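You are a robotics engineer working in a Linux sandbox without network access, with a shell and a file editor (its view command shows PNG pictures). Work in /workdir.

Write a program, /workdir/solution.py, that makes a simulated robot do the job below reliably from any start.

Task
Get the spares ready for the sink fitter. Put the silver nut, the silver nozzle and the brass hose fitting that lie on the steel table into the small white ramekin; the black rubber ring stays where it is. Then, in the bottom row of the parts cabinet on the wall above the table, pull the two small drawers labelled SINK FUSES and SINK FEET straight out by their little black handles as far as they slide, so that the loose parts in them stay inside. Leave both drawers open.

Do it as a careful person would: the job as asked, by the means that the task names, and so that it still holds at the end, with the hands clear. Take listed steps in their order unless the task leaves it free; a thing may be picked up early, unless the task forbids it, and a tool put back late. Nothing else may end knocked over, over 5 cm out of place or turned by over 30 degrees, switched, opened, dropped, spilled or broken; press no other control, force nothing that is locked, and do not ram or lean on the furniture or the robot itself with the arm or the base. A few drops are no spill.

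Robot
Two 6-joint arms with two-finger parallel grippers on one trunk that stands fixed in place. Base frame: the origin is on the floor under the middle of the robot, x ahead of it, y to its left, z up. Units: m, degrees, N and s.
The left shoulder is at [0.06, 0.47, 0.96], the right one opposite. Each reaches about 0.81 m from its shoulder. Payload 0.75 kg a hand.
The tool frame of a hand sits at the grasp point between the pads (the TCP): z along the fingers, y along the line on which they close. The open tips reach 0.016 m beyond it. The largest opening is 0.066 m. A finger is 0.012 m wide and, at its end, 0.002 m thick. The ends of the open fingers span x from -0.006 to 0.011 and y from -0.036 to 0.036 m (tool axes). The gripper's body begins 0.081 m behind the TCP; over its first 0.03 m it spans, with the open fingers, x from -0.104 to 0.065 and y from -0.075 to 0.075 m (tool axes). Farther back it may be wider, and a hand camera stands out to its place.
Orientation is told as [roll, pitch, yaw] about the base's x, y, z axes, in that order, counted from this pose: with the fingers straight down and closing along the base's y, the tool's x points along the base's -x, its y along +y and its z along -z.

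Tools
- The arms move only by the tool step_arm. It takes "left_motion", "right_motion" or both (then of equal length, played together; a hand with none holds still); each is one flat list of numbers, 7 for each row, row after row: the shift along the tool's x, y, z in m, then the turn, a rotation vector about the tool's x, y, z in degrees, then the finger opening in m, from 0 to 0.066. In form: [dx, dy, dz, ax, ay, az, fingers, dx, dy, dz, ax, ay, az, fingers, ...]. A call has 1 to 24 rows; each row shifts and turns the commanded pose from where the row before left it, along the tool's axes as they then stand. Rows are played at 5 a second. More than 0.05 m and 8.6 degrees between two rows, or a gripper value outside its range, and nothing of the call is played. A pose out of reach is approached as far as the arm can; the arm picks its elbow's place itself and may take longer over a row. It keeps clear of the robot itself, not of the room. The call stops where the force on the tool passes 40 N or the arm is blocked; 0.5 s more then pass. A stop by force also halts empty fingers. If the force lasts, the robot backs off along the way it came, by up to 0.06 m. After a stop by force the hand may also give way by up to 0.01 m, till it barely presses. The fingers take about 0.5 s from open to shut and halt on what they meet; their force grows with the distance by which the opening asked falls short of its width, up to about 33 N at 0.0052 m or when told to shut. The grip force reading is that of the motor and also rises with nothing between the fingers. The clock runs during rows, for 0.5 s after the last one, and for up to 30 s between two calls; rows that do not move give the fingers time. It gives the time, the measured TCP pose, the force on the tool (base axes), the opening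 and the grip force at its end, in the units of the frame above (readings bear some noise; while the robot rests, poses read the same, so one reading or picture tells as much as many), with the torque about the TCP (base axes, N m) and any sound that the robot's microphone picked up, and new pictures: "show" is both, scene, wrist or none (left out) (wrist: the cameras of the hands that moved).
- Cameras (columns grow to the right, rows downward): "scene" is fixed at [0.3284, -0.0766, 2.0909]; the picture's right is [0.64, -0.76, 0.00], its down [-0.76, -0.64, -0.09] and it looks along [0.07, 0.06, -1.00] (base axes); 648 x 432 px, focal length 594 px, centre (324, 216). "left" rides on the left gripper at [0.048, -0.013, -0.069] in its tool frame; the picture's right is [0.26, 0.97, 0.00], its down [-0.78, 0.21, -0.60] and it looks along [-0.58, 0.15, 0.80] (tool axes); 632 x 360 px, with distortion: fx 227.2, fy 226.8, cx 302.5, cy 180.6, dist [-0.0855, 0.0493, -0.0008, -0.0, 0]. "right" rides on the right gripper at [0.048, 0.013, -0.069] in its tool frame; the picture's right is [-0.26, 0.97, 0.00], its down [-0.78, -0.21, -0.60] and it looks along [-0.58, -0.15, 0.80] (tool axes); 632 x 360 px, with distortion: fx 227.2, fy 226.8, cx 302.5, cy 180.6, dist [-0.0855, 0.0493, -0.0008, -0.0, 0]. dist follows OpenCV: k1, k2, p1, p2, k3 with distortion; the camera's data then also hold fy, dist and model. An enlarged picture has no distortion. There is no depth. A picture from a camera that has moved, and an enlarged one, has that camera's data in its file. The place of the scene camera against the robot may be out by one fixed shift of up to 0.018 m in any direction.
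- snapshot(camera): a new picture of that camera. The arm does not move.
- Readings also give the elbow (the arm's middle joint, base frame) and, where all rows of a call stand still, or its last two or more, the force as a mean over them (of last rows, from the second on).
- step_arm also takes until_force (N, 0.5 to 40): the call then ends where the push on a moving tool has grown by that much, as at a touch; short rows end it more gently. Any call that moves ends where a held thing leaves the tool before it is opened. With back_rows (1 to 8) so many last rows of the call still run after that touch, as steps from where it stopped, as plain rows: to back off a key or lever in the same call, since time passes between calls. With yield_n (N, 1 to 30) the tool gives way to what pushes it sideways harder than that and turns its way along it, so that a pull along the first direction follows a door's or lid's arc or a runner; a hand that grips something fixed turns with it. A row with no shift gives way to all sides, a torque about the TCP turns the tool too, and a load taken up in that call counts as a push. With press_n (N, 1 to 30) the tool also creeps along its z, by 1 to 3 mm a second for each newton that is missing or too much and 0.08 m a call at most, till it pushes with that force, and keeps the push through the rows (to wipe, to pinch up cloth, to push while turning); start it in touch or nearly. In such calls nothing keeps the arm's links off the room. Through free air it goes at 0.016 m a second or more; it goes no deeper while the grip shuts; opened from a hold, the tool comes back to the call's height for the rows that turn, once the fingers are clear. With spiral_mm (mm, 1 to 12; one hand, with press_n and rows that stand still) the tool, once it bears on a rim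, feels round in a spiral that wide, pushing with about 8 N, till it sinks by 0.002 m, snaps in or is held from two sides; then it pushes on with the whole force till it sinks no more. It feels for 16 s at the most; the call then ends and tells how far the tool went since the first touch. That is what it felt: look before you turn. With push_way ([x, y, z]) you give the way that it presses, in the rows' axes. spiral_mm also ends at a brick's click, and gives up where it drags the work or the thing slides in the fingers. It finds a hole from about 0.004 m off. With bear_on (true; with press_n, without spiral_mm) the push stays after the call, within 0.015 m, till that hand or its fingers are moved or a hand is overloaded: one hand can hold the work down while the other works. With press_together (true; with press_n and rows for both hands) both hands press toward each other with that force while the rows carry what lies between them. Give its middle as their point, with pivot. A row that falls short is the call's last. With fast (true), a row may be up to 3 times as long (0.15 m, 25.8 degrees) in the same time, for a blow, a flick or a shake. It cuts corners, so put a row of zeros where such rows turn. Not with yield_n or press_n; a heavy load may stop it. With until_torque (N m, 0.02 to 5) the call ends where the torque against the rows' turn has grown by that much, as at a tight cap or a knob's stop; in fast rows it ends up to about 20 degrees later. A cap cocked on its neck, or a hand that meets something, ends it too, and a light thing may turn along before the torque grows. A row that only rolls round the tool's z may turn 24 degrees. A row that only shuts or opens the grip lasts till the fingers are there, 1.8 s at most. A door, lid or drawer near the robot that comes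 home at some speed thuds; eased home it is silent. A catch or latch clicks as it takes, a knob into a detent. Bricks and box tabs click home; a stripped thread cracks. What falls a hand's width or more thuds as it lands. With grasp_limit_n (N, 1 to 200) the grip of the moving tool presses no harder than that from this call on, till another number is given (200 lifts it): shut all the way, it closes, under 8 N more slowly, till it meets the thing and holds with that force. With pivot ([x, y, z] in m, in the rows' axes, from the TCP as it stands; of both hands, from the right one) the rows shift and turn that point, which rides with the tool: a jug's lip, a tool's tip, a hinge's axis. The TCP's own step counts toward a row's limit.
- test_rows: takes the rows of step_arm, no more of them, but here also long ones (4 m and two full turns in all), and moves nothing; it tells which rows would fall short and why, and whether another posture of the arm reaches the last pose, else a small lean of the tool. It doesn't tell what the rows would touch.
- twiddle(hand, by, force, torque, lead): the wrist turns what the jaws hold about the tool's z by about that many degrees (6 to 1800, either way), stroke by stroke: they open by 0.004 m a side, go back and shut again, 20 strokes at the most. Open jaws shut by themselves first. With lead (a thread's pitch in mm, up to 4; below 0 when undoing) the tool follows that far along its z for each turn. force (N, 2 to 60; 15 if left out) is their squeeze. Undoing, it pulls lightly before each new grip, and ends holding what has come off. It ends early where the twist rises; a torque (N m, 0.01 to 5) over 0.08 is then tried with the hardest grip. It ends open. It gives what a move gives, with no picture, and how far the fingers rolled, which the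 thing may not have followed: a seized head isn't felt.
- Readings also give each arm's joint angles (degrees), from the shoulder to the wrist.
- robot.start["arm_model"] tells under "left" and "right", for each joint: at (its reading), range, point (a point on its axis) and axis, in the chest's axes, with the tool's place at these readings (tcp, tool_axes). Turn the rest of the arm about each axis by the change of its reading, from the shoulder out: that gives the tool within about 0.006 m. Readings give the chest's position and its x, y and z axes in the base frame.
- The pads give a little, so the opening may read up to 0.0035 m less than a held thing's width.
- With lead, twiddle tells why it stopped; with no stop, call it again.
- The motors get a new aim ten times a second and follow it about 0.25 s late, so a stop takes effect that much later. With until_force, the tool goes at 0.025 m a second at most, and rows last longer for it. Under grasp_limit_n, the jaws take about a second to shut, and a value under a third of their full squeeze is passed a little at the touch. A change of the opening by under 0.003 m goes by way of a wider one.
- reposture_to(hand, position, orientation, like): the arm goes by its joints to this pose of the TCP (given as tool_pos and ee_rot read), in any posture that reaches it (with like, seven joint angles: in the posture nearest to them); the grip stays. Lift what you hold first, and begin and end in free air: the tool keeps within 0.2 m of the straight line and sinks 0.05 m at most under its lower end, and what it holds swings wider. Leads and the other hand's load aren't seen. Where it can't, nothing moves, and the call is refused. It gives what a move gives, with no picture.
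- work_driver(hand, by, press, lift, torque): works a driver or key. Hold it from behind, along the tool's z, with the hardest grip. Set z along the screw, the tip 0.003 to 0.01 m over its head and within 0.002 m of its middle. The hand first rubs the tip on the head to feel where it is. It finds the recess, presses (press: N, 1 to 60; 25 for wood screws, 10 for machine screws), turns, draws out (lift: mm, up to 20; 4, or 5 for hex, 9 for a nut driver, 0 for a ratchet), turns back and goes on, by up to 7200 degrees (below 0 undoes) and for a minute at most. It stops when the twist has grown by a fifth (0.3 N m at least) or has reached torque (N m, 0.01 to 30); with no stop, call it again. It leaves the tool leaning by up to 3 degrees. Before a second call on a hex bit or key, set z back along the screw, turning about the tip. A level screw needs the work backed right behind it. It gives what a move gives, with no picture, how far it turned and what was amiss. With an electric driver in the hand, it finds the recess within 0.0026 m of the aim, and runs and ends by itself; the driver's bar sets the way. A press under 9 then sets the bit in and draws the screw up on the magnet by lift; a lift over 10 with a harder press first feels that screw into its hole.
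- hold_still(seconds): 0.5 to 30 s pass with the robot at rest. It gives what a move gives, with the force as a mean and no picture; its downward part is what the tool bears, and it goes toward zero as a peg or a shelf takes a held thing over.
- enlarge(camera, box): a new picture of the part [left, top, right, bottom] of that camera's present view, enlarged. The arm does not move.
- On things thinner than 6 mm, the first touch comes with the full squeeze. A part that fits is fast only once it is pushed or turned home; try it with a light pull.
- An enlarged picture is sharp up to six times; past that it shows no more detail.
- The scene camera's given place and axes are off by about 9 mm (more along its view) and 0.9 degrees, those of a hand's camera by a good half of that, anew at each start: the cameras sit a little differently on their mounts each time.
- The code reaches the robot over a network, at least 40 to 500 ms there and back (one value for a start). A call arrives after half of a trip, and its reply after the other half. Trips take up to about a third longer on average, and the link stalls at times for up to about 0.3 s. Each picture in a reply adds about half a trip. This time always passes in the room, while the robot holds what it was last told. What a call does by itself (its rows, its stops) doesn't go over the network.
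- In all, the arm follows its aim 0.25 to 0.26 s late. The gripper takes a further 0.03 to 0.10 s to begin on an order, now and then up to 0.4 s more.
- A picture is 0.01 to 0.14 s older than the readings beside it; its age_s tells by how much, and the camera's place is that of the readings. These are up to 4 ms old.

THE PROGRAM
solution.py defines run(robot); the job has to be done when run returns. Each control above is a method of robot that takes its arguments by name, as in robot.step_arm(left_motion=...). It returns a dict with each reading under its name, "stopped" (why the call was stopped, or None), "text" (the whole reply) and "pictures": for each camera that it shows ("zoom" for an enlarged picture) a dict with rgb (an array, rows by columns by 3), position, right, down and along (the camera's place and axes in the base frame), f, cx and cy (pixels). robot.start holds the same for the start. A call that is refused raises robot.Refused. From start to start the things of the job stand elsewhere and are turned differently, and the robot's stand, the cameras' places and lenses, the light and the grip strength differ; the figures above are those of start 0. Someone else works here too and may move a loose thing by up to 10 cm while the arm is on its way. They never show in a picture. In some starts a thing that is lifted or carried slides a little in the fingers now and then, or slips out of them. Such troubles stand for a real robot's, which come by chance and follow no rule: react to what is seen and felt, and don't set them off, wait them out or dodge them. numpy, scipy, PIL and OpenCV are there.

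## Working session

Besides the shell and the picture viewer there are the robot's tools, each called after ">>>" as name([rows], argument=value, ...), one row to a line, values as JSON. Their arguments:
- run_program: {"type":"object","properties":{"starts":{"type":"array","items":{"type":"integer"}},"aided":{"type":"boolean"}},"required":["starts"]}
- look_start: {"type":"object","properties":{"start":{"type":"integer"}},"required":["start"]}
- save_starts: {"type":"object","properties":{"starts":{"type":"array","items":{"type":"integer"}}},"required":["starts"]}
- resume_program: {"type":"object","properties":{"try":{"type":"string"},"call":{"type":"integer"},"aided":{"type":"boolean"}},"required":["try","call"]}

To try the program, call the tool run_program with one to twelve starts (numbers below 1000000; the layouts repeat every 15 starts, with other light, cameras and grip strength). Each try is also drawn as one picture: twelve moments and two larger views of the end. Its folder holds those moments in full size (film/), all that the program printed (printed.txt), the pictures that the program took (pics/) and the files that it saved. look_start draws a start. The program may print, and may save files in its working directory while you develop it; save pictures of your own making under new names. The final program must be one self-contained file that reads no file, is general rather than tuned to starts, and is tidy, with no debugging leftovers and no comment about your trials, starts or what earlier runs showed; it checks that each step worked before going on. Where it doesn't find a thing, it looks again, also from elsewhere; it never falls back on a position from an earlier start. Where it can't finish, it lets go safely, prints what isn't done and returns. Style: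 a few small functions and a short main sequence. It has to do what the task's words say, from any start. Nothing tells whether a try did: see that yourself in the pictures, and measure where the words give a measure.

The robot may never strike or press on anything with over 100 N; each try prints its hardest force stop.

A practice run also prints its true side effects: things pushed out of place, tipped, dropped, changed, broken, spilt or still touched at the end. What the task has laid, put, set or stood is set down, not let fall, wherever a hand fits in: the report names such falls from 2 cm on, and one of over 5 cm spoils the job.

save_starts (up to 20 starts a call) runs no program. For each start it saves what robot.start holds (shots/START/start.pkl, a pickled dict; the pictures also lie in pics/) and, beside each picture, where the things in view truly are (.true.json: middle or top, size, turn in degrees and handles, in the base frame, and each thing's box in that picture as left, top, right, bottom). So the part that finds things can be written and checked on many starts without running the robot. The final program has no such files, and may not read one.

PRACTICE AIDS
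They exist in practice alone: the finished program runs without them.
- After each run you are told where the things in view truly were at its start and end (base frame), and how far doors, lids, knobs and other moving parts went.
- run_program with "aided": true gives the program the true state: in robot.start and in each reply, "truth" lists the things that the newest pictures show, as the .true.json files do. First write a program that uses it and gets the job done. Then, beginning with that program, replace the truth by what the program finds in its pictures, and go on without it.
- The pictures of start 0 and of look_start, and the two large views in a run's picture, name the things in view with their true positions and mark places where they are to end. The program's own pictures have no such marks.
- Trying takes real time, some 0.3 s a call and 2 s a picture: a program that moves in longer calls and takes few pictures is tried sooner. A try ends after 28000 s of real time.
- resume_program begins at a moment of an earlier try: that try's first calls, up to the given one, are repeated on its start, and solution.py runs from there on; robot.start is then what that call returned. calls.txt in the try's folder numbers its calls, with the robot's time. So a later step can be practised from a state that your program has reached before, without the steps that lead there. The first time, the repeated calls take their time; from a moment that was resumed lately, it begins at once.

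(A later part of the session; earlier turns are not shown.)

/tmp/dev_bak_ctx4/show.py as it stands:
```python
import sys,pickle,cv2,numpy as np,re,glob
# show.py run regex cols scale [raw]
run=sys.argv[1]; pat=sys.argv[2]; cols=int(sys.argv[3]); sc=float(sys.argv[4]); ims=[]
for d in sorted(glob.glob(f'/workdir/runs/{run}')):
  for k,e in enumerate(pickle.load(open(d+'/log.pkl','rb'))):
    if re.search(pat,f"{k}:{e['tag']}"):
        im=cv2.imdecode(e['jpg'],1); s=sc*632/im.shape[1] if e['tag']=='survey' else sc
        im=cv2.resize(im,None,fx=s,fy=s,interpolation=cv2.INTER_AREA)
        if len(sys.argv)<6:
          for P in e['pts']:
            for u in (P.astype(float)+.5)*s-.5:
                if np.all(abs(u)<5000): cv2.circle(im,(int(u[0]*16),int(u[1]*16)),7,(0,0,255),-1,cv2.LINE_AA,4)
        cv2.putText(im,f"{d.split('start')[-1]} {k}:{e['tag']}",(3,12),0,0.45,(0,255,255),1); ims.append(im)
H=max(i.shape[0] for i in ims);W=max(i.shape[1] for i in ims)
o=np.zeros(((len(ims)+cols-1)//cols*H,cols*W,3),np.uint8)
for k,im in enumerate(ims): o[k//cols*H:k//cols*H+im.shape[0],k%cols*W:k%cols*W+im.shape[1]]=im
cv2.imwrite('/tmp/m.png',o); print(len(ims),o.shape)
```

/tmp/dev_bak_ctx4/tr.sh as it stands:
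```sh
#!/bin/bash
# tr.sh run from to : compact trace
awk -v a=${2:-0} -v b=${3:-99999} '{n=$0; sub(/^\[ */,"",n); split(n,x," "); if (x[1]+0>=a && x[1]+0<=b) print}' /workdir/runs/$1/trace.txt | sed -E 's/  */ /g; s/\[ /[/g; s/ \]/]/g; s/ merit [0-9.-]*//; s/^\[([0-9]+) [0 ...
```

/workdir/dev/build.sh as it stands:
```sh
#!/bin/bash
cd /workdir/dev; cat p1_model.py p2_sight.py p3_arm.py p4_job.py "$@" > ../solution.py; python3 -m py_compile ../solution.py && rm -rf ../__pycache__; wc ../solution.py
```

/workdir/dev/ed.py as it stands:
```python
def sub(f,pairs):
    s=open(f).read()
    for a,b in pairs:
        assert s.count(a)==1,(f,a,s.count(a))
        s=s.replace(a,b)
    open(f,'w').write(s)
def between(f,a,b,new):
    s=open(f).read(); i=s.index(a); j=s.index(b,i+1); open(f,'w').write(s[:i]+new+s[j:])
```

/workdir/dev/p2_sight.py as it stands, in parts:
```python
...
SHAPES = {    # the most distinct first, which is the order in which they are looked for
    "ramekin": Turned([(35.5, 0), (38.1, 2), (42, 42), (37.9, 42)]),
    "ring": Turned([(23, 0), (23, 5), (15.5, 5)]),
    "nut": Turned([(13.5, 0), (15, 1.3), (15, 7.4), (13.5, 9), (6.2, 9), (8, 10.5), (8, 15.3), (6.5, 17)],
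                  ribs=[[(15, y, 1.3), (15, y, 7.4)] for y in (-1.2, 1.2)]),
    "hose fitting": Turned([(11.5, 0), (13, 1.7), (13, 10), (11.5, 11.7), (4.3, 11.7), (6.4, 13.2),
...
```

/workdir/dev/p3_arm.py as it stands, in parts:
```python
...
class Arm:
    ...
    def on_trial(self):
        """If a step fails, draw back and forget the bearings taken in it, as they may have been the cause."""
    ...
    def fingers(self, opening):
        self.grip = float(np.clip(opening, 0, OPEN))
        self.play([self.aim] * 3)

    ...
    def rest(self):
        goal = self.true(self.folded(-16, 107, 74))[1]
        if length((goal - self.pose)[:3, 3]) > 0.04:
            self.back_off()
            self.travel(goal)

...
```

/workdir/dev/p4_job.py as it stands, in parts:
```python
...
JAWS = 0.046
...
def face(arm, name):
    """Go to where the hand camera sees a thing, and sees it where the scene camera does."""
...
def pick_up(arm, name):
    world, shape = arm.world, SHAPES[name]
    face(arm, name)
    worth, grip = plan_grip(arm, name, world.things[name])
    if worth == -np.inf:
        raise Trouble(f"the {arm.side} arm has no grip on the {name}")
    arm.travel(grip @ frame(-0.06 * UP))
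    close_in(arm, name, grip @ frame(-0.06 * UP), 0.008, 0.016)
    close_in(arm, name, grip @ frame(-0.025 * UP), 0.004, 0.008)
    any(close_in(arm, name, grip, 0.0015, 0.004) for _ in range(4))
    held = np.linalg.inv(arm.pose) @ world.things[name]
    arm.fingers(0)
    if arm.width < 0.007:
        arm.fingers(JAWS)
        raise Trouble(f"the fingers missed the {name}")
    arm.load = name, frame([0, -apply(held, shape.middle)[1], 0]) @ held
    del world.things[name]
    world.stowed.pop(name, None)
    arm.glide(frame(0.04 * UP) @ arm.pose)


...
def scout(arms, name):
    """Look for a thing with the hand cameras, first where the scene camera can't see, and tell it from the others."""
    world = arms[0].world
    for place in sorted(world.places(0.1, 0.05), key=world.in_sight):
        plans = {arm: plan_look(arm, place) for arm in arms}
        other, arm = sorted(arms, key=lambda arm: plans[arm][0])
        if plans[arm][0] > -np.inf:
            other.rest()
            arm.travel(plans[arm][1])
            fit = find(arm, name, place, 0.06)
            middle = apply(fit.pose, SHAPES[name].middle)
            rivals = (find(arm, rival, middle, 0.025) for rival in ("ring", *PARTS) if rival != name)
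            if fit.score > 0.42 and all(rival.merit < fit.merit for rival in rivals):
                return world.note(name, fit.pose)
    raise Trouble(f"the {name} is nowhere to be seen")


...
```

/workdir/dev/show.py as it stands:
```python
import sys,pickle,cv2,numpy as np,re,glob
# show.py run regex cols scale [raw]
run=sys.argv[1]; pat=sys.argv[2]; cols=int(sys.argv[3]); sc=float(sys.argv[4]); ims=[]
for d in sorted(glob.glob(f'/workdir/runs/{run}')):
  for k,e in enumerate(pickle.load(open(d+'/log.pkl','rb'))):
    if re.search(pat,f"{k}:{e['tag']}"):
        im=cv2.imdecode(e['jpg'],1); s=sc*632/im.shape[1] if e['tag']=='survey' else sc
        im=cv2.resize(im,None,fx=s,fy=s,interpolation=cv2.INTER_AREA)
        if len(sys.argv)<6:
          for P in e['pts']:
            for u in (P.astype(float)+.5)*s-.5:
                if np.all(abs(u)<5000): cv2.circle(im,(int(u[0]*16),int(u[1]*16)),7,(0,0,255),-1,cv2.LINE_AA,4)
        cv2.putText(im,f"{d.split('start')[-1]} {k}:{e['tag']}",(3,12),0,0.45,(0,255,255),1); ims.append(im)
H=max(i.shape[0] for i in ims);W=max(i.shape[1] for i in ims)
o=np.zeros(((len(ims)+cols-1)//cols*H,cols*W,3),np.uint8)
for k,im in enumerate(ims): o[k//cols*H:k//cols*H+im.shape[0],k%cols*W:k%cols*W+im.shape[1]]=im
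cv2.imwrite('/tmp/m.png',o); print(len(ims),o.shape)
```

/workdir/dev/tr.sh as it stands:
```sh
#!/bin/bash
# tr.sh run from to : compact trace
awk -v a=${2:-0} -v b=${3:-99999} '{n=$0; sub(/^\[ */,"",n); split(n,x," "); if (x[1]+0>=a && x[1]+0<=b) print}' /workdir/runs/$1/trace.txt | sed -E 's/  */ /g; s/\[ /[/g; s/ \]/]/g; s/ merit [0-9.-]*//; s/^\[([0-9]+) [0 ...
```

View /tmp/m.png

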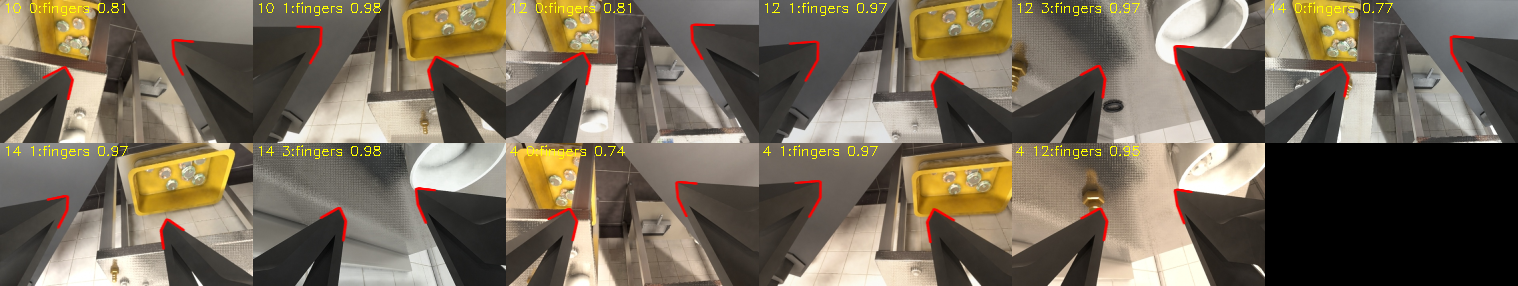

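```bash
cd /workdir/dev; export OMP_NUM_THREADS=1; for s in 10 12 4 14; do ./tr.sh 030_start$s | grep -E "find#.* (nut|nozzle|hose)" | cut -c1-90; done; python3 show.py '030_*' 'find ramekin 0.(4|5|6[012])[0-9]?$' 5 0.48
```

```text
17 find#4 nut r20 score 0.64 shift [1.1 -2.6 -1.9] tilt 1.5
72 find#18 nozzle r20 score 0.77 shift [2.1 -0.8 0.8] tilt 0.4
124 find#31 hose fitting r20 score 0.62 shift [5 -0.3 -1.2] tilt 0.4
21 find#5 nut r20 score 0.62 shift [15.1 4.8 -2.9] tilt 1.1
61 find#15 nozzle r20 score 0.62 shift [-1.6 -3.8 1.6] tilt 1.1
130 find#31 hose fitting r20 score 0.65 shift [2 -0.2 -1.8] tilt 0.0
19 find#4 nut r20 score 0.64 shift [-3.5 0.3 3.1] tilt 1.2
70 find#17 nozzle r20 score 0.80 shift [0.2 -0.1 -2.1] tilt 0.9
104 find#26 hose fitting r20 score 0.61 shift [4.4 1.9 0.2] tilt 0.7
20 find#5 nut r20 score 0.66 shift [5.2 6.1 -0.1] tilt 0.3
49 find#11 nozzle r20 score 0.81 shift [4 -4.6 -0.3] tilt 0.7
84 find#19 hose fitting r20 score 0.56 shift [3.2 -7.6 1.7] tilt 1.3
114 find#25 nut r20 score 0.63 shift [-5.7 1.3 0.3] tilt 179.1
12 (513, 1515, 3)
```

View /tmp/m.png

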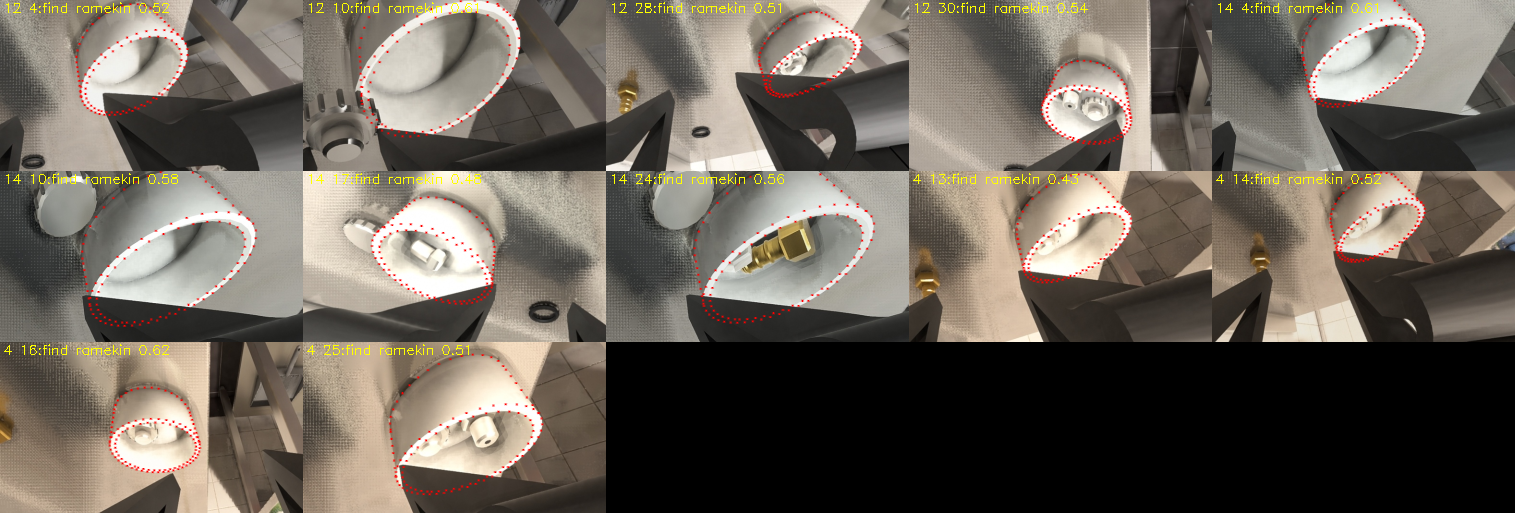

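```bash
cd /workdir/dev; python3 - <<'E'
from ed import *
sub('p4_job.py',[
('''    other.rest()
    arm.fingers(JAWS)
    with arm.on_trial():
        if releases[arm] > relay:
            face(arm, "ramekin")    # with an empty hand, so that the part can go there straight and low
''','''    other.rest()
    with arm.on_trial():
        if releases[arm] > relay:    # sight the ramekin first, so that the part can go there straight and low
            arm.fingers(0.01)
            face(arm, "ramekin")
'''),
('''    world, shape = arm.world, SHAPES[name]
    face(arm, name)
''','''    world, shape = arm.world, SHAPES[name]
    arm.fingers(JAWS)
    face(arm, name)
''')])
E
export OMP_NUM_THREADS=1 OPENBLAS_NUM_THREADS=1; python3 t_flow.py 7 2>&1 | tail -2; ./build.sh x_log.py; mkdir -p old/v18; cp p?_*.py old/v18
```

```text
out of the right arm's reach
Not done: SINK FUSES is not fully open; SINK FEET is not fully open.
 1456  8792 75438 ../solution.py
```

>>> run_program(starts=[610,307,625,630,631,632,633,634])

```text
start 610: the program ran to its end; ended at 342 s after 196 calls; force stops 0; side effects: none; picture: runs/031_start610/film.png
truly, at the start (base frame, m): wash arm nut middle [0.437, 0.016, 0.888], turned 58.0 degrees; ramekin middle [0.554, 0.112, 0.901], turned -137.0 degrees; rinse nozzle middle [0.54, -0.003, 0.892], turned -13.0 degrees; hose tail middle [0.472, -0.059, 0.899], turned -166.0 degrees; sink fuses drawer middle [0.618, -0.148, 1.223], slid to -0.0 (shut 0.0, open 0.13); sink feet drawer middle [0.544, -0.222, 1.223], slid to -0.0 (shut 0.0, open 0.13); measuring jug middle [0.408, 0.691, 0.945], turned 45.0 degrees; sponge middle [0.53, 0.629, 0.896]; can crusher ram middle [0.349, -0.448, 1.201], slid to 0.0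 (shut 0.0, open 0.112)
truly, at the end (base frame, m): wash arm nut middle [0.568, 0.103, 0.894], turned 70.0 degrees; ramekin middle [0.553, 0.111, 0.901], turned -137.0 degrees; rinse nozzle middle [0.543, 0.125, 0.898], turned -12.0 degrees; hose tail middle [0.538, 0.1, 0.905], turned -178.0 degrees; sink fuses drawer middle [0.526, -0.056, 1.223], slid to 0.13 (shut 0.0, open 0.13); sink feet drawer middle [0.452, -0.13, 1.223], slid to 0.13 (shut 0.0, open 0.13); can crusher ram middle [0.349, -0.448, 1.201], slid to 0.0 (shut 0.0, open 0.112); levelling foot middle [0.437, -0.102, 1.23], turned 59.0 degrees; cartridge fuse middle [0.511, -0.028, 1.227], turned -170.0 degrees
truly, parts that move: sink fuses drawer slides from 0 (shut) to 130 (open) mm: -0 at the start, -0 to 130 on the way, 130 at the end; sink feet drawer slides from 0 (shut) to 130 (open) mm: -0 at the start, -0 to 130 on the way, 130 at the end; can crusher ram slides from 0 (shut) to 112 (open) mm: 0 at the start, 0 to 0 on the way, 0 at the end; sink tails drawer slides from 0 (shut) to 130 (open) mm: 0 at the start, 0 to 0 on the way, 0 at the end; sink seals drawer slides from 0 (shut) to 130 (open) mm: 0 at the start, 0 to 0 on the way, 0 at the end; glass tails drawer slides from 0 (shut) to 130 (open) mm: 0 at the start, 0 to 0 on the way, 0 at the end; glass fuses drawer slides from 0 (shut) to 130 (open) mm: -0 at the start, -0 to -0 on the way, -0 at the end; glass feet drawer slides from 0 (shut) to 130 (open) mm: 0 at the start, 0 to 0 on the way, 0 at the end
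All done.

start 307: the program ran to its end; ended at 457 s after 264 calls; force stops 0; side effects: none; picture: runs/031_start307/film.png
truly, at the start (base frame, m): wash arm nut middle [0.532, 0.076, 0.888], turned 160.0 degrees; ramekin middle [0.669, 0.139, 0.901], turned -44.0 degrees; rinse nozzle middle [0.465, -0.03, 0.892], turned -114.0 degrees; hose tail middle [0.646, -0.046, 0.899], turned 56.0 degrees; sink fuses drawer middle [0.618, -0.148, 1.223], slid to -0.0 (shut 0.0, open 0.13); sink feet drawer middle [0.544, -0.222, 1.223], slid to -0.0 (shut 0.0, open 0.13); measuring jug middle [0.408, 0.691, 0.945], turned 45.0 degrees; sponge middle [0.53, 0.629, 0.896]; can crusher ram middle [0.349, -0.448, 1.201], slid to 0.0 (shut 0.0, open 0.112)
truly, at the end (base frame, m): wash arm nut middle [0.681, 0.131, 0.894], turned 171.0 degrees; ramekin middle [0.669, 0.139, 0.901], turned -46.0 degrees; rinse nozzle middle [0.658, 0.151, 0.898], turned -93.0 degrees; hose tail middle [0.653, 0.128, 0.905], turned 85.0 degrees; sink fuses drawer middle [0.526, -0.056, 1.223], slid to 0.13 (shut 0.0, open 0.13); sink feet drawer middle [0.452, -0.13, 1.223], slid to 0.13 (shut 0.0, open 0.13); can crusher ram middle [0.349, -0.448, 1.201], slid to 0.0 (shut 0.0, open 0.112); levelling foot middle [0.437, -0.102, 1.23], turned 59.0 degrees; cartridge fuse middle [0.511, -0.028, 1.227], turned -170.0 degrees
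truly, parts that move: sink fuses drawer slides from 0 (shut) to 130 (open) mm: -0 at the start, -0 to 130 on the way, 130 at the end; sink feet drawer slides from 0 (shut) to 130 (open) mm: -0 at the start, -0 to 130 on the way, 130 at the end; can crusher ram slides from 0 (shut) to 112 (open) mm: 0 at the start, 0 to 0 on the way, 0 at the end; sink nuts drawer slides from 0 (shut) to 130 (open) mm: -0 at the start, -0 to -0 on the way, -0 at the end; sink seals drawer slides from 0 (shut) to 130 (open) mm: 0 at the start, 0 to 0 on the way, 0 at the end; sink nozzles drawer slides from 0 (shut) to 130 (open) mm: 0 at the start, 0 to 0 on the way, 0 at the end; sink tails drawer slides from 0 (shut) to 130 (open) mm: 0 at the start, 0 to 0 on the way, 0 at the end; glass nuts drawer slides from 0 (shut) to 130 (open) mm: -0 at the start, -0 to -0 on the way, -0 at the end
All done.

start 625: the program ran to its end; ended at 349 s after 196 calls; force stops 0; side effects: none; picture: runs/031_start625/film.png
truly, at the start (base frame, m): wash arm nut middle [0.437, 0.016, 0.888], turned 58.0 degrees; ramekin middle [0.554, 0.112, 0.901], turned -137.0 degrees; rinse nozzle middle [0.54, -0.003, 0.892], turned -13.0 degrees; hose tail middle [0.472, -0.059, 0.899], turned -166.0 degrees; sink fuses drawer middle [0.618, -0.148, 1.223], slid to -0.0 (shut 0.0, open 0.13); sink feet drawer middle [0.544, -0.222, 1.223], slid to -0.0 (shut 0.0, open 0.13); measuring jug middle [0.408, 0.691, 0.945], turned 45.0 degrees; sponge middle [0.53, 0.629, 0.896]; can crusher ram middle [0.349, -0.448, 1.201], slid to 0.0 (shut 0.0, open 0.112)
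truly, at the end (base frame, m): wash arm nut middle [0.565, 0.104, 0.894], turned 72.0 degrees; ramekin middle [0.55, 0.11, 0.901], turned -139.0 degrees; rinse nozzle middle [0.535, 0.123, 0.898], turned -17.0 degrees; hose tail middle [0.536, 0.099, 0.905], turned -166.0 degrees; sink fuses drawer middle [0.526, -0.056, 1.223], slid to 0.13 (shut 0.0, open 0.13); sink feet drawer middle [0.452, -0.13, 1.223], slid to 0.13 (shut 0.0, open 0.13); can crusher ram middle [0.349, -0.448, 1.201], slid to 0.0 (shut 0.0, open 0.112); levelling foot middle [0.437, -0.102, 1.23], turned 59.0 degrees; cartridge fuse middle [0.511, -0.028, 1.227], turned -170.0 degrees
truly, parts that move: sink fuses drawer slides from 0 (shut) to 130 (open) mm: -0 at the start, -0 to 130 on the way, 130 at the end; sink feet drawer slides from 0 (shut) to 130 (open) mm: -0 at the start, -0 to 130 on the way, 130 at the end; can crusher ram slides from 0 (shut) to 112 (open) mm: 0 at the start, 0 to 0 on the way, 0 at the end; sink tails drawer slides from 0 (shut) to 130 (open) mm: 0 at the start, 0 to 0 on the way, 0 at the end; glass tails drawer slides from 0 (shut) to 130 (open) mm: 0 at the start, 0 to 0 on the way, 0 at the end; glass fuses drawer slides from 0 (shut) to 130 (open) mm: -0 at the start, -0 to -0 on the way, -0 at the end; glass feet drawer slides from 0 (shut) to 130 (open) mm: 0 at the start, 0 to 0 on the way, 0 at the end; sink nozzles drawer slides from 0 (shut) to 130 (open) mm: 0 at the start, 0 to 0 on the way, 0 at the end
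All done.

start 630: the program ran to its end; ended at 356 s after 206 calls; force stops 0; side effects: none; picture: runs/031_start630/film.png
truly, at the start (base frame, m): wash arm nut middle [0.391, -0.103, 0.888], turned 12.0 degrees; ramekin middle [0.607, 0.069, 0.901], turned 56.0 degrees; rinse nozzle middle [0.543, 0.163, 0.892], turned 50.0 degrees; hose tail middle [0.52, -0.115, 0.899], turned 121.0 degrees; sink fuses drawer middle [0.618, -0.148, 1.223], slid to -0.0 (shut 0.0, open 0.13); sink feet drawer middle [0.544, -0.222, 1.223], slid to -0.0 (shut 0.0, open 0.13); measuring jug middle [0.408, 0.691, 0.945], turned 45.0 degrees; sponge middle [0.53, 0.629, 0.896]; can crusher ram middle [0.349, -0.448, 1.201], slid to 0.0 (shut 0.0, open 0.112)
truly, at the end (base frame, m): wash arm nut middle [0.624, 0.061, 0.894], turned 49.0 degrees; ramekin middle [0.609, 0.07, 0.901], turned 56.0 degrees; rinse nozzle middle [0.601, 0.081, 0.898], turned 31.0 degrees; hose tail middle [0.592, 0.054, 0.908], turned 124.0 degrees; sink fuses drawer middle [0.526, -0.056, 1.223], slid to 0.13 (shut 0.0, open 0.13); sink feet drawer middle [0.452, -0.13, 1.223], slid to 0.13 (shut 0.0, open 0.13); can crusher ram middle [0.349, -0.448, 1.201], slid to 0.0 (shut 0.0, open 0.112); levelling foot middle [0.437, -0.102, 1.23], turned 59.0 degrees; cartridge fuse middle [0.511, -0.028, 1.227], turned -170.0 degrees
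truly, parts that move: sink fuses drawer slides from 0 (shut) to 130 (open) mm: -0 at the start, -0 to 130 on the way, 130 at the end; sink feet drawer slides from 0 (shut) to 130 (open) mm: -0 at the start, -0 to 130 on the way, 130 at the end; can crusher ram slides from 0 (shut) to 112 (open) mm: 0 at the start, 0 to 0 on the way, 0 at the end; sink seals drawer slides from 0 (shut) to 130 (open) mm: 0 at the start, 0 to 0 on the way, 0 at the end; sink tails drawer slides from 0 (shut) to 130 (open) mm: 0 at the start, 0 to 0 on the way, 0 at the end; sink nozzles drawer slides from 0 (shut) to 130 (open) mm: 0 at the start, 0 to 0 on the way, 0 at the end; glass tails drawer slides from 0 (shut) to 130 (open) mm: 0 at the start, 0 to 0 on the way, 0 at the end; glass fuses drawer slides from 0 (shut) to 130 (open) mm: -0 at the start, -0 to -0 on the way, -0 at the end
All done.

start 631: the program ran to its end; ended at 540 s after 251 calls; force stops 0; side effects: none; picture: runs/031_start631/film.png
truly, at the start (base frame, m): wash arm nut middle [0.386, -0.024, 0.888], turned 113.0 degrees; ramekin middle [0.524, 0.064, 0.901], turned 97.0 degrees; rinse nozzle middle [0.46, -0.185, 0.892], turned -100.0 degrees; hose tail middle [0.544, -0.122, 0.899], turned 106.0 degrees; sink fuses drawer middle [0.618, -0.148, 1.223], slid to -0.0 (shut 0.0, open 0.13); sink feet drawer middle [0.544, -0.222, 1.223], slid to -0.0 (shut 0.0, open 0.13); measuring jug middle [0.408, 0.691, 0.945], turned 45.0 degrees; sponge middle [0.53, 0.629, 0.896]; can crusher ram middle [0.349, -0.448, 1.201], slid to 0.0 (shut 0.0, open 0.112)
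truly, at the end (base frame, m): wash arm nut middle [0.535, 0.057, 0.897], turned -141.0 degrees; ramekin middle [0.523, 0.065, 0.901], turned 97.0 degrees; rinse nozzle middle [0.539, 0.079, 0.898], turned -85.0 degrees; hose tail middle [0.512, 0.072, 0.905], turned 121.0 degrees; sink fuses drawer middle [0.526, -0.056, 1.223], slid to 0.13 (shut 0.0, open 0.13); sink feet drawer middle [0.452, -0.13, 1.223], slid to 0.13 (shut 0.0, open 0.13); can crusher ram middle [0.349, -0.448, 1.201], slid to 0.0 (shut 0.0, open 0.112); levelling foot middle [0.437, -0.102, 1.23], turned 59.0 degrees
truly, parts that move: sink fuses drawer slides from 0 (shut) to 130 (open) mm: -0 at the start, -0 to 130 on the way, 130 at the end; sink feet drawer slides from 0 (shut) to 130 (open) mm: -0 at the start, -0 to 130 on the way, 130 at the end; can crusher ram slides from 0 (shut) to 112 (open) mm: 0 at the start, 0 to 0 on the way, 0 at the end; sink tails drawer slides from 0 (shut) to 130 (open) mm: 0 at the start, 0 to 0 on the way, 0 at the end; glass fuses drawer slides from 0 (shut) to 130 (open) mm: -0 at the start, -0 to -0 on the way, -0 at the end; sink seals drawer slides from 0 (shut) to 130 (open) mm: 0 at the start, 0 to 0 on the way, 0 at the end; glass feet drawer slides from 0 (shut) to 130 (open) mm: 0 at the start, 0 to 0 on the way, 0 at the end; glass tails drawer slides from 0 (shut) to 130 (open) mm: 0 at the start, 0 to 0 on the way, 0 at the end
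the nut slipped out of the fingers
All done.

start 632: the program ran to its end; ended at 438 s after 191 calls; force stops 0; side effects: none; picture: runs/031_start632/film.png
truly, at the start (base frame, m): wash arm nut middle [0.373, -0.091, 0.888], turned 32.0 degrees; ramekin middle [0.664, -0.107, 0.901], turned 38.0 degrees; rinse nozzle middle [0.421, -0.001, 0.892], turned 86.0 degrees; hose tail middle [0.501, -0.164, 0.899], turned 147.0 degrees; sink fuses drawer middle [0.618, -0.148, 1.223], slid to -0.0 (shut 0.0, open 0.13); sink feet drawer middle [0.544, -0.222, 1.223], slid to -0.0 (shut 0.0, open 0.13); measuring jug middle [0.408, 0.691, 0.945], turned 45.0 degrees; sponge middle [0.53, 0.629, 0.896]; can crusher ram middle [0.349, -0.448, 1.201], slid to 0.0 (shut 0.0, open 0.112)
truly, at the end (base frame, m): wash arm nut middle [0.676, -0.097, 0.894], turned 12.0 degrees; ramekin middle [0.66, -0.103, 0.901], turned 38.0 degrees; rinse nozzle middle [0.653, -0.116, 0.898], turned 56.0 degrees; hose tail middle [0.648, -0.09, 0.905], turned 138.0 degrees; sink fuses drawer middle [0.526, -0.056, 1.223], slid to 0.13 (shut 0.0, open 0.13); sink feet drawer middle [0.452, -0.13, 1.223], slid to 0.13 (shut 0.0, open 0.13); can crusher ram middle [0.349, -0.448, 1.201], slid to 0.0 (shut 0.0, open 0.112); levelling foot middle [0.437, -0.102, 1.23], turned 59.0 degrees; cartridge fuse middle [0.511, -0.028, 1.227], turned -170.0 degrees
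truly, parts that move: sink fuses drawer slides from 0 (shut) to 130 (open) mm: -0 at the start, -0 to 130 on the way, 130 at the end; sink feet drawer slides from 0 (shut) to 130 (open) mm: -0 at the start, -0 to 130 on the way, 130 at the end; can crusher ram slides from 0 (shut) to 112 (open) mm: 0 at the start, 0 to 0 on the way, 0 at the end; sink tails drawer slides from 0 (shut) to 130 (open) mm: 0 at the start, 0 to 0 on the way, 0 at the end; sink seals drawer slides from 0 (shut) to 130 (open) mm: 0 at the start, 0 to 0 on the way, 0 at the end; glass fuses drawer slides from 0 (shut) to 130 (open) mm: -0 at the start, -0 to -0 on the way, -0 at the end; glass tails drawer slides from 0 (shut) to 130 (open) mm: 0 at the start, 0 to 0 on the way, 0 at the end; glass feet drawer slides from 0 (shut) to 130 (open) mm: 0 at the start, 0 to 0 on the way, 0 at the end
All done.

start 633: the program ran to its end; ended at 362 s after 200 calls; force stops 0; side effects: none; picture: runs/031_start633/film.png
truly, at the start (base frame, m): wash arm nut middle [0.467, 0.086, 0.888], turned 168.0 degrees; ramekin middle [0.573, 0.156, 0.901], turned 89.0 degrees; rinse nozzle middle [0.5, 0.039, 0.892], turned 34.0 degrees; hose tail middle [0.442, -0.062, 0.899], turned 152.0 degrees; sink fuses drawer middle [0.618, -0.148, 1.223], slid to -0.0 (shut 0.0, open 0.13); sink feet drawer middle [0.544, -0.222, 1.223], slid to -0.0 (shut 0.0, open 0.13); measuring jug middle [0.408, 0.691, 0.945], turned 45.0 degrees; sponge middle [0.53, 0.629, 0.896]; can crusher ram middle [0.349, -0.448, 1.201], slid to 0.0 (shut 0.0, open 0.112)
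truly, at the end (base frame, m): wash arm nut middle [0.586, 0.146, 0.894], turned -179.0 degrees; ramekin middle [0.573, 0.155, 0.901], turned 88.0 degrees; rinse nozzle middle [0.563, 0.173, 0.898], turned 37.0 degrees; hose tail middle [0.555, 0.15, 0.905], turned 179.0 degrees; sink fuses drawer middle [0.526, -0.056, 1.223], slid to 0.13 (shut 0.0, open 0.13); sink feet drawer middle [0.452, -0.13, 1.223], slid to 0.13 (shut 0.0, open 0.13); can crusher ram middle [0.349, -0.448, 1.201], slid to 0.0 (shut 0.0, open 0.112); levelling foot middle [0.437, -0.102, 1.23], turned 59.0 degrees; cartridge fuse middle [0.511, -0.028, 1.227], turned -170.0 degrees
truly, parts that move: sink fuses drawer slides from 0 (shut) to 130 (open) mm: -0 at the start, -0 to 130 on the way, 130 at the end; sink feet drawer slides from 0 (shut) to 130 (open) mm: -0 at the start, -0 to 130 on the way, 130 at the end; can crusher ram slides from 0 (shut) to 112 (open) mm: 0 at the start, 0 to 0 on the way, 0 at the end; sink tails drawer slides from 0 (shut) to 130 (open) mm: 0 at the start, 0 to 0 on the way, 0 at the end; sink seals drawer slides from 0 (shut) to 130 (open) mm: 0 at the start, 0 to 0 on the way, 0 at the end; sink nuts drawer slides from 0 (shut) to 130 (open) mm: -0 at the start, -0 to -0 on the way, -0 at the end; glass tails drawer slides from 0 (shut) to 130 (open) mm: 0 at the start, 0 to 0 on the way, 0 at the end; glass seals drawer slides from 0 (shut) to 130 (open) mm: 0 at the start, 0 to 0 on the way, 0 at the end
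All done.

start 634: the program ran to its end; ended at 373 s after 232 calls; force stops 0; side effects: none; picture: runs/031_start634/film.png
truly, at the start (base frame, m): wash arm nut middle [0.433, -0.065, 0.888], turned -118.0 degrees; ramekin middle [0.562, 0.056, 0.901], turned 39.0 degrees; rinse nozzle middle [0.527, -0.047, 0.892], turned -101.0 degrees; hose tail middle [0.658, -0.051, 0.899], turned -172.0 degrees; sink fuses drawer middle [0.653, -0.183, 1.223], slid to -0.0 (shut 0.0, open 0.13); sink feet drawer middle [0.579, -0.257, 1.223], slid to -0.0 (shut 0.0, open 0.13); glass feet drawer middle [0.579, -0.257, 1.308], slid to 0.0 (shut 0.0, open 0.13); measuring jug middle [0.443, 0.655, 0.945], turned 45.0 degrees; glass fuses drawer middle [0.653, -0.183, 1.308], slid to -0.0 (shut 0.0, open 0.13); pot feet drawer middle [0.579, -0.257, 1.393], slid to -0.0 (shut 0.0, open 0.13); sponge middle [0.566, 0.594, 0.896]; sink tails drawer middle [0.728, -0.109, 1.223], slid to 0.0 (shut 0.0, open 0.13); pot fuses drawer middle [0.653, -0.183, 1.393], slid to -0.0 (shut 0.0, open 0.13); glass tails drawer middle [0.728, -0.109, 1.308], slid to 0.0 (shut 0.0, open 0.13)
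truly, at the end (base frame, m): wash arm nut middle [0.569, 0.051, 0.894], turned -104.0 degrees; ramekin middle [0.556, 0.058, 0.901], turned 38.0 degrees; rinse nozzle middle [0.544, 0.048, 0.898], turned -95.0 degrees; hose tail middle [0.555, 0.076, 0.905], turned -161.0 degrees; sink fuses drawer middle [0.562, -0.091, 1.223], slid to 0.13 (shut 0.0, open 0.13); sink feet drawer middle [0.487, -0.166, 1.223], slid to 0.13 (shut 0.0, open 0.13); levelling foot middle [0.473, -0.137, 1.23], turned 59.0 degrees
truly, parts that move: sink fuses drawer slides from 0 (shut) to 130 (open) mm: -0 at the start, -0 to 130 on the way, 130 at the end; sink feet drawer slides from 0 (shut) to 130 (open) mm: -0 at the start, -0 to 130 on the way, 130 at the end; glass feet drawer slides from 0 (shut) to 130 (open) mm: 0 at the start, 0 to 0 on the way, 0 at the end; glass fuses drawer slides from 0 (shut) to 130 (open) mm: -0 at the start, -0 to -0 on the way, -0 at the end; pot feet drawer slides from 0 (shut) to 130 (open) mm: -0 at the start, -0 to -0 on the way, -0 at the end; sink tails drawer slides from 0 (shut) to 130 (open) mm: 0 at the start, 0 to 0 on the way, 0 at the end; pot fuses drawer slides from 0 (shut) to 130 (open) mm: -0 at the start, -0 to -0 on the way, -0 at the end; glass tails drawer slides from 0 (shut) to 130 (open) mm: 0 at the start, 0 to 0 on the way, 0 at the end
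All done.
```

```bash
cd /workdir; ls; ls dev; cat dev/build.sh; cat dev/tr.sh; wc -l dev/p*.py solution.py
```

```text
dev
pics
runs
shots
solution.py
start0
build.sh
common.py
ed.py
faults.json
lib0.py
mont.py
old
ov.py
p1_model.py
p2_sight.py
p3_arm.py
p4_job.py
ramekins.json
show.py
showlog.py
t_bias.py
t_bias2.py
t_bias3.py
t_cab.py
t_cab2.py
t_dims.py
t_dims2.py
t_edge.py
t_empty.py
t_find.py
t_fing.py
t_flow.py
t_hgrip.py
t_label.py
t_moved.py
t_plan.py
t_plate.py
t_ram.py
t_reach.py
t_room.py
t_room2.py
t_room3.py
t_room4.py
t_room5.py
t_room6.py
t_slide.py
t_surv.py
t_surv2.py
t_surv3.py
t_sysid.py
t_tab.py
t_track.py
t_ways.py
tr.sh
vis.py
x_base.py
x_data.py
x_fault.py
x_flip.py
x_fric.py
x_job.py
x_log.py
x_peek.py
x_sysid.py
x_truth.py
#!/bin/bash
cd /workdir/dev; cat p1_model.py p2_sight.py p3_arm.py p4_job.py "$@" > ../solution.py; python3 -m py_compile ../solution.py && rm -rf ../__pycache__; wc ../solution.py
#!/bin/bash
# tr.sh run from to : compact trace
awk -v a=${2:-0} -v b=${3:-99999} '{n=$0; sub(/^\[ */,"",n); split(n,x," "); if (x[1]+0>=a && x[1]+0<=b) print}' /workdir/runs/$1/trace.txt | sed -E 's/  */ /g; s/\[ /[/g; s/ \]/]/g; s/ merit [0-9.-]*//; s/^\[([0-9]+) [0-9.]+\]/\1/; s/ up 1.00//g; s/([0-9])\.([] ])/\1\2/g' | cut -c1-260
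   166 dev/p1_model.py
   398 dev/p2_sight.py
   258 dev/p3_arm.py
   519 dev/p4_job.py
  1456 solution.py
  2797 total
```

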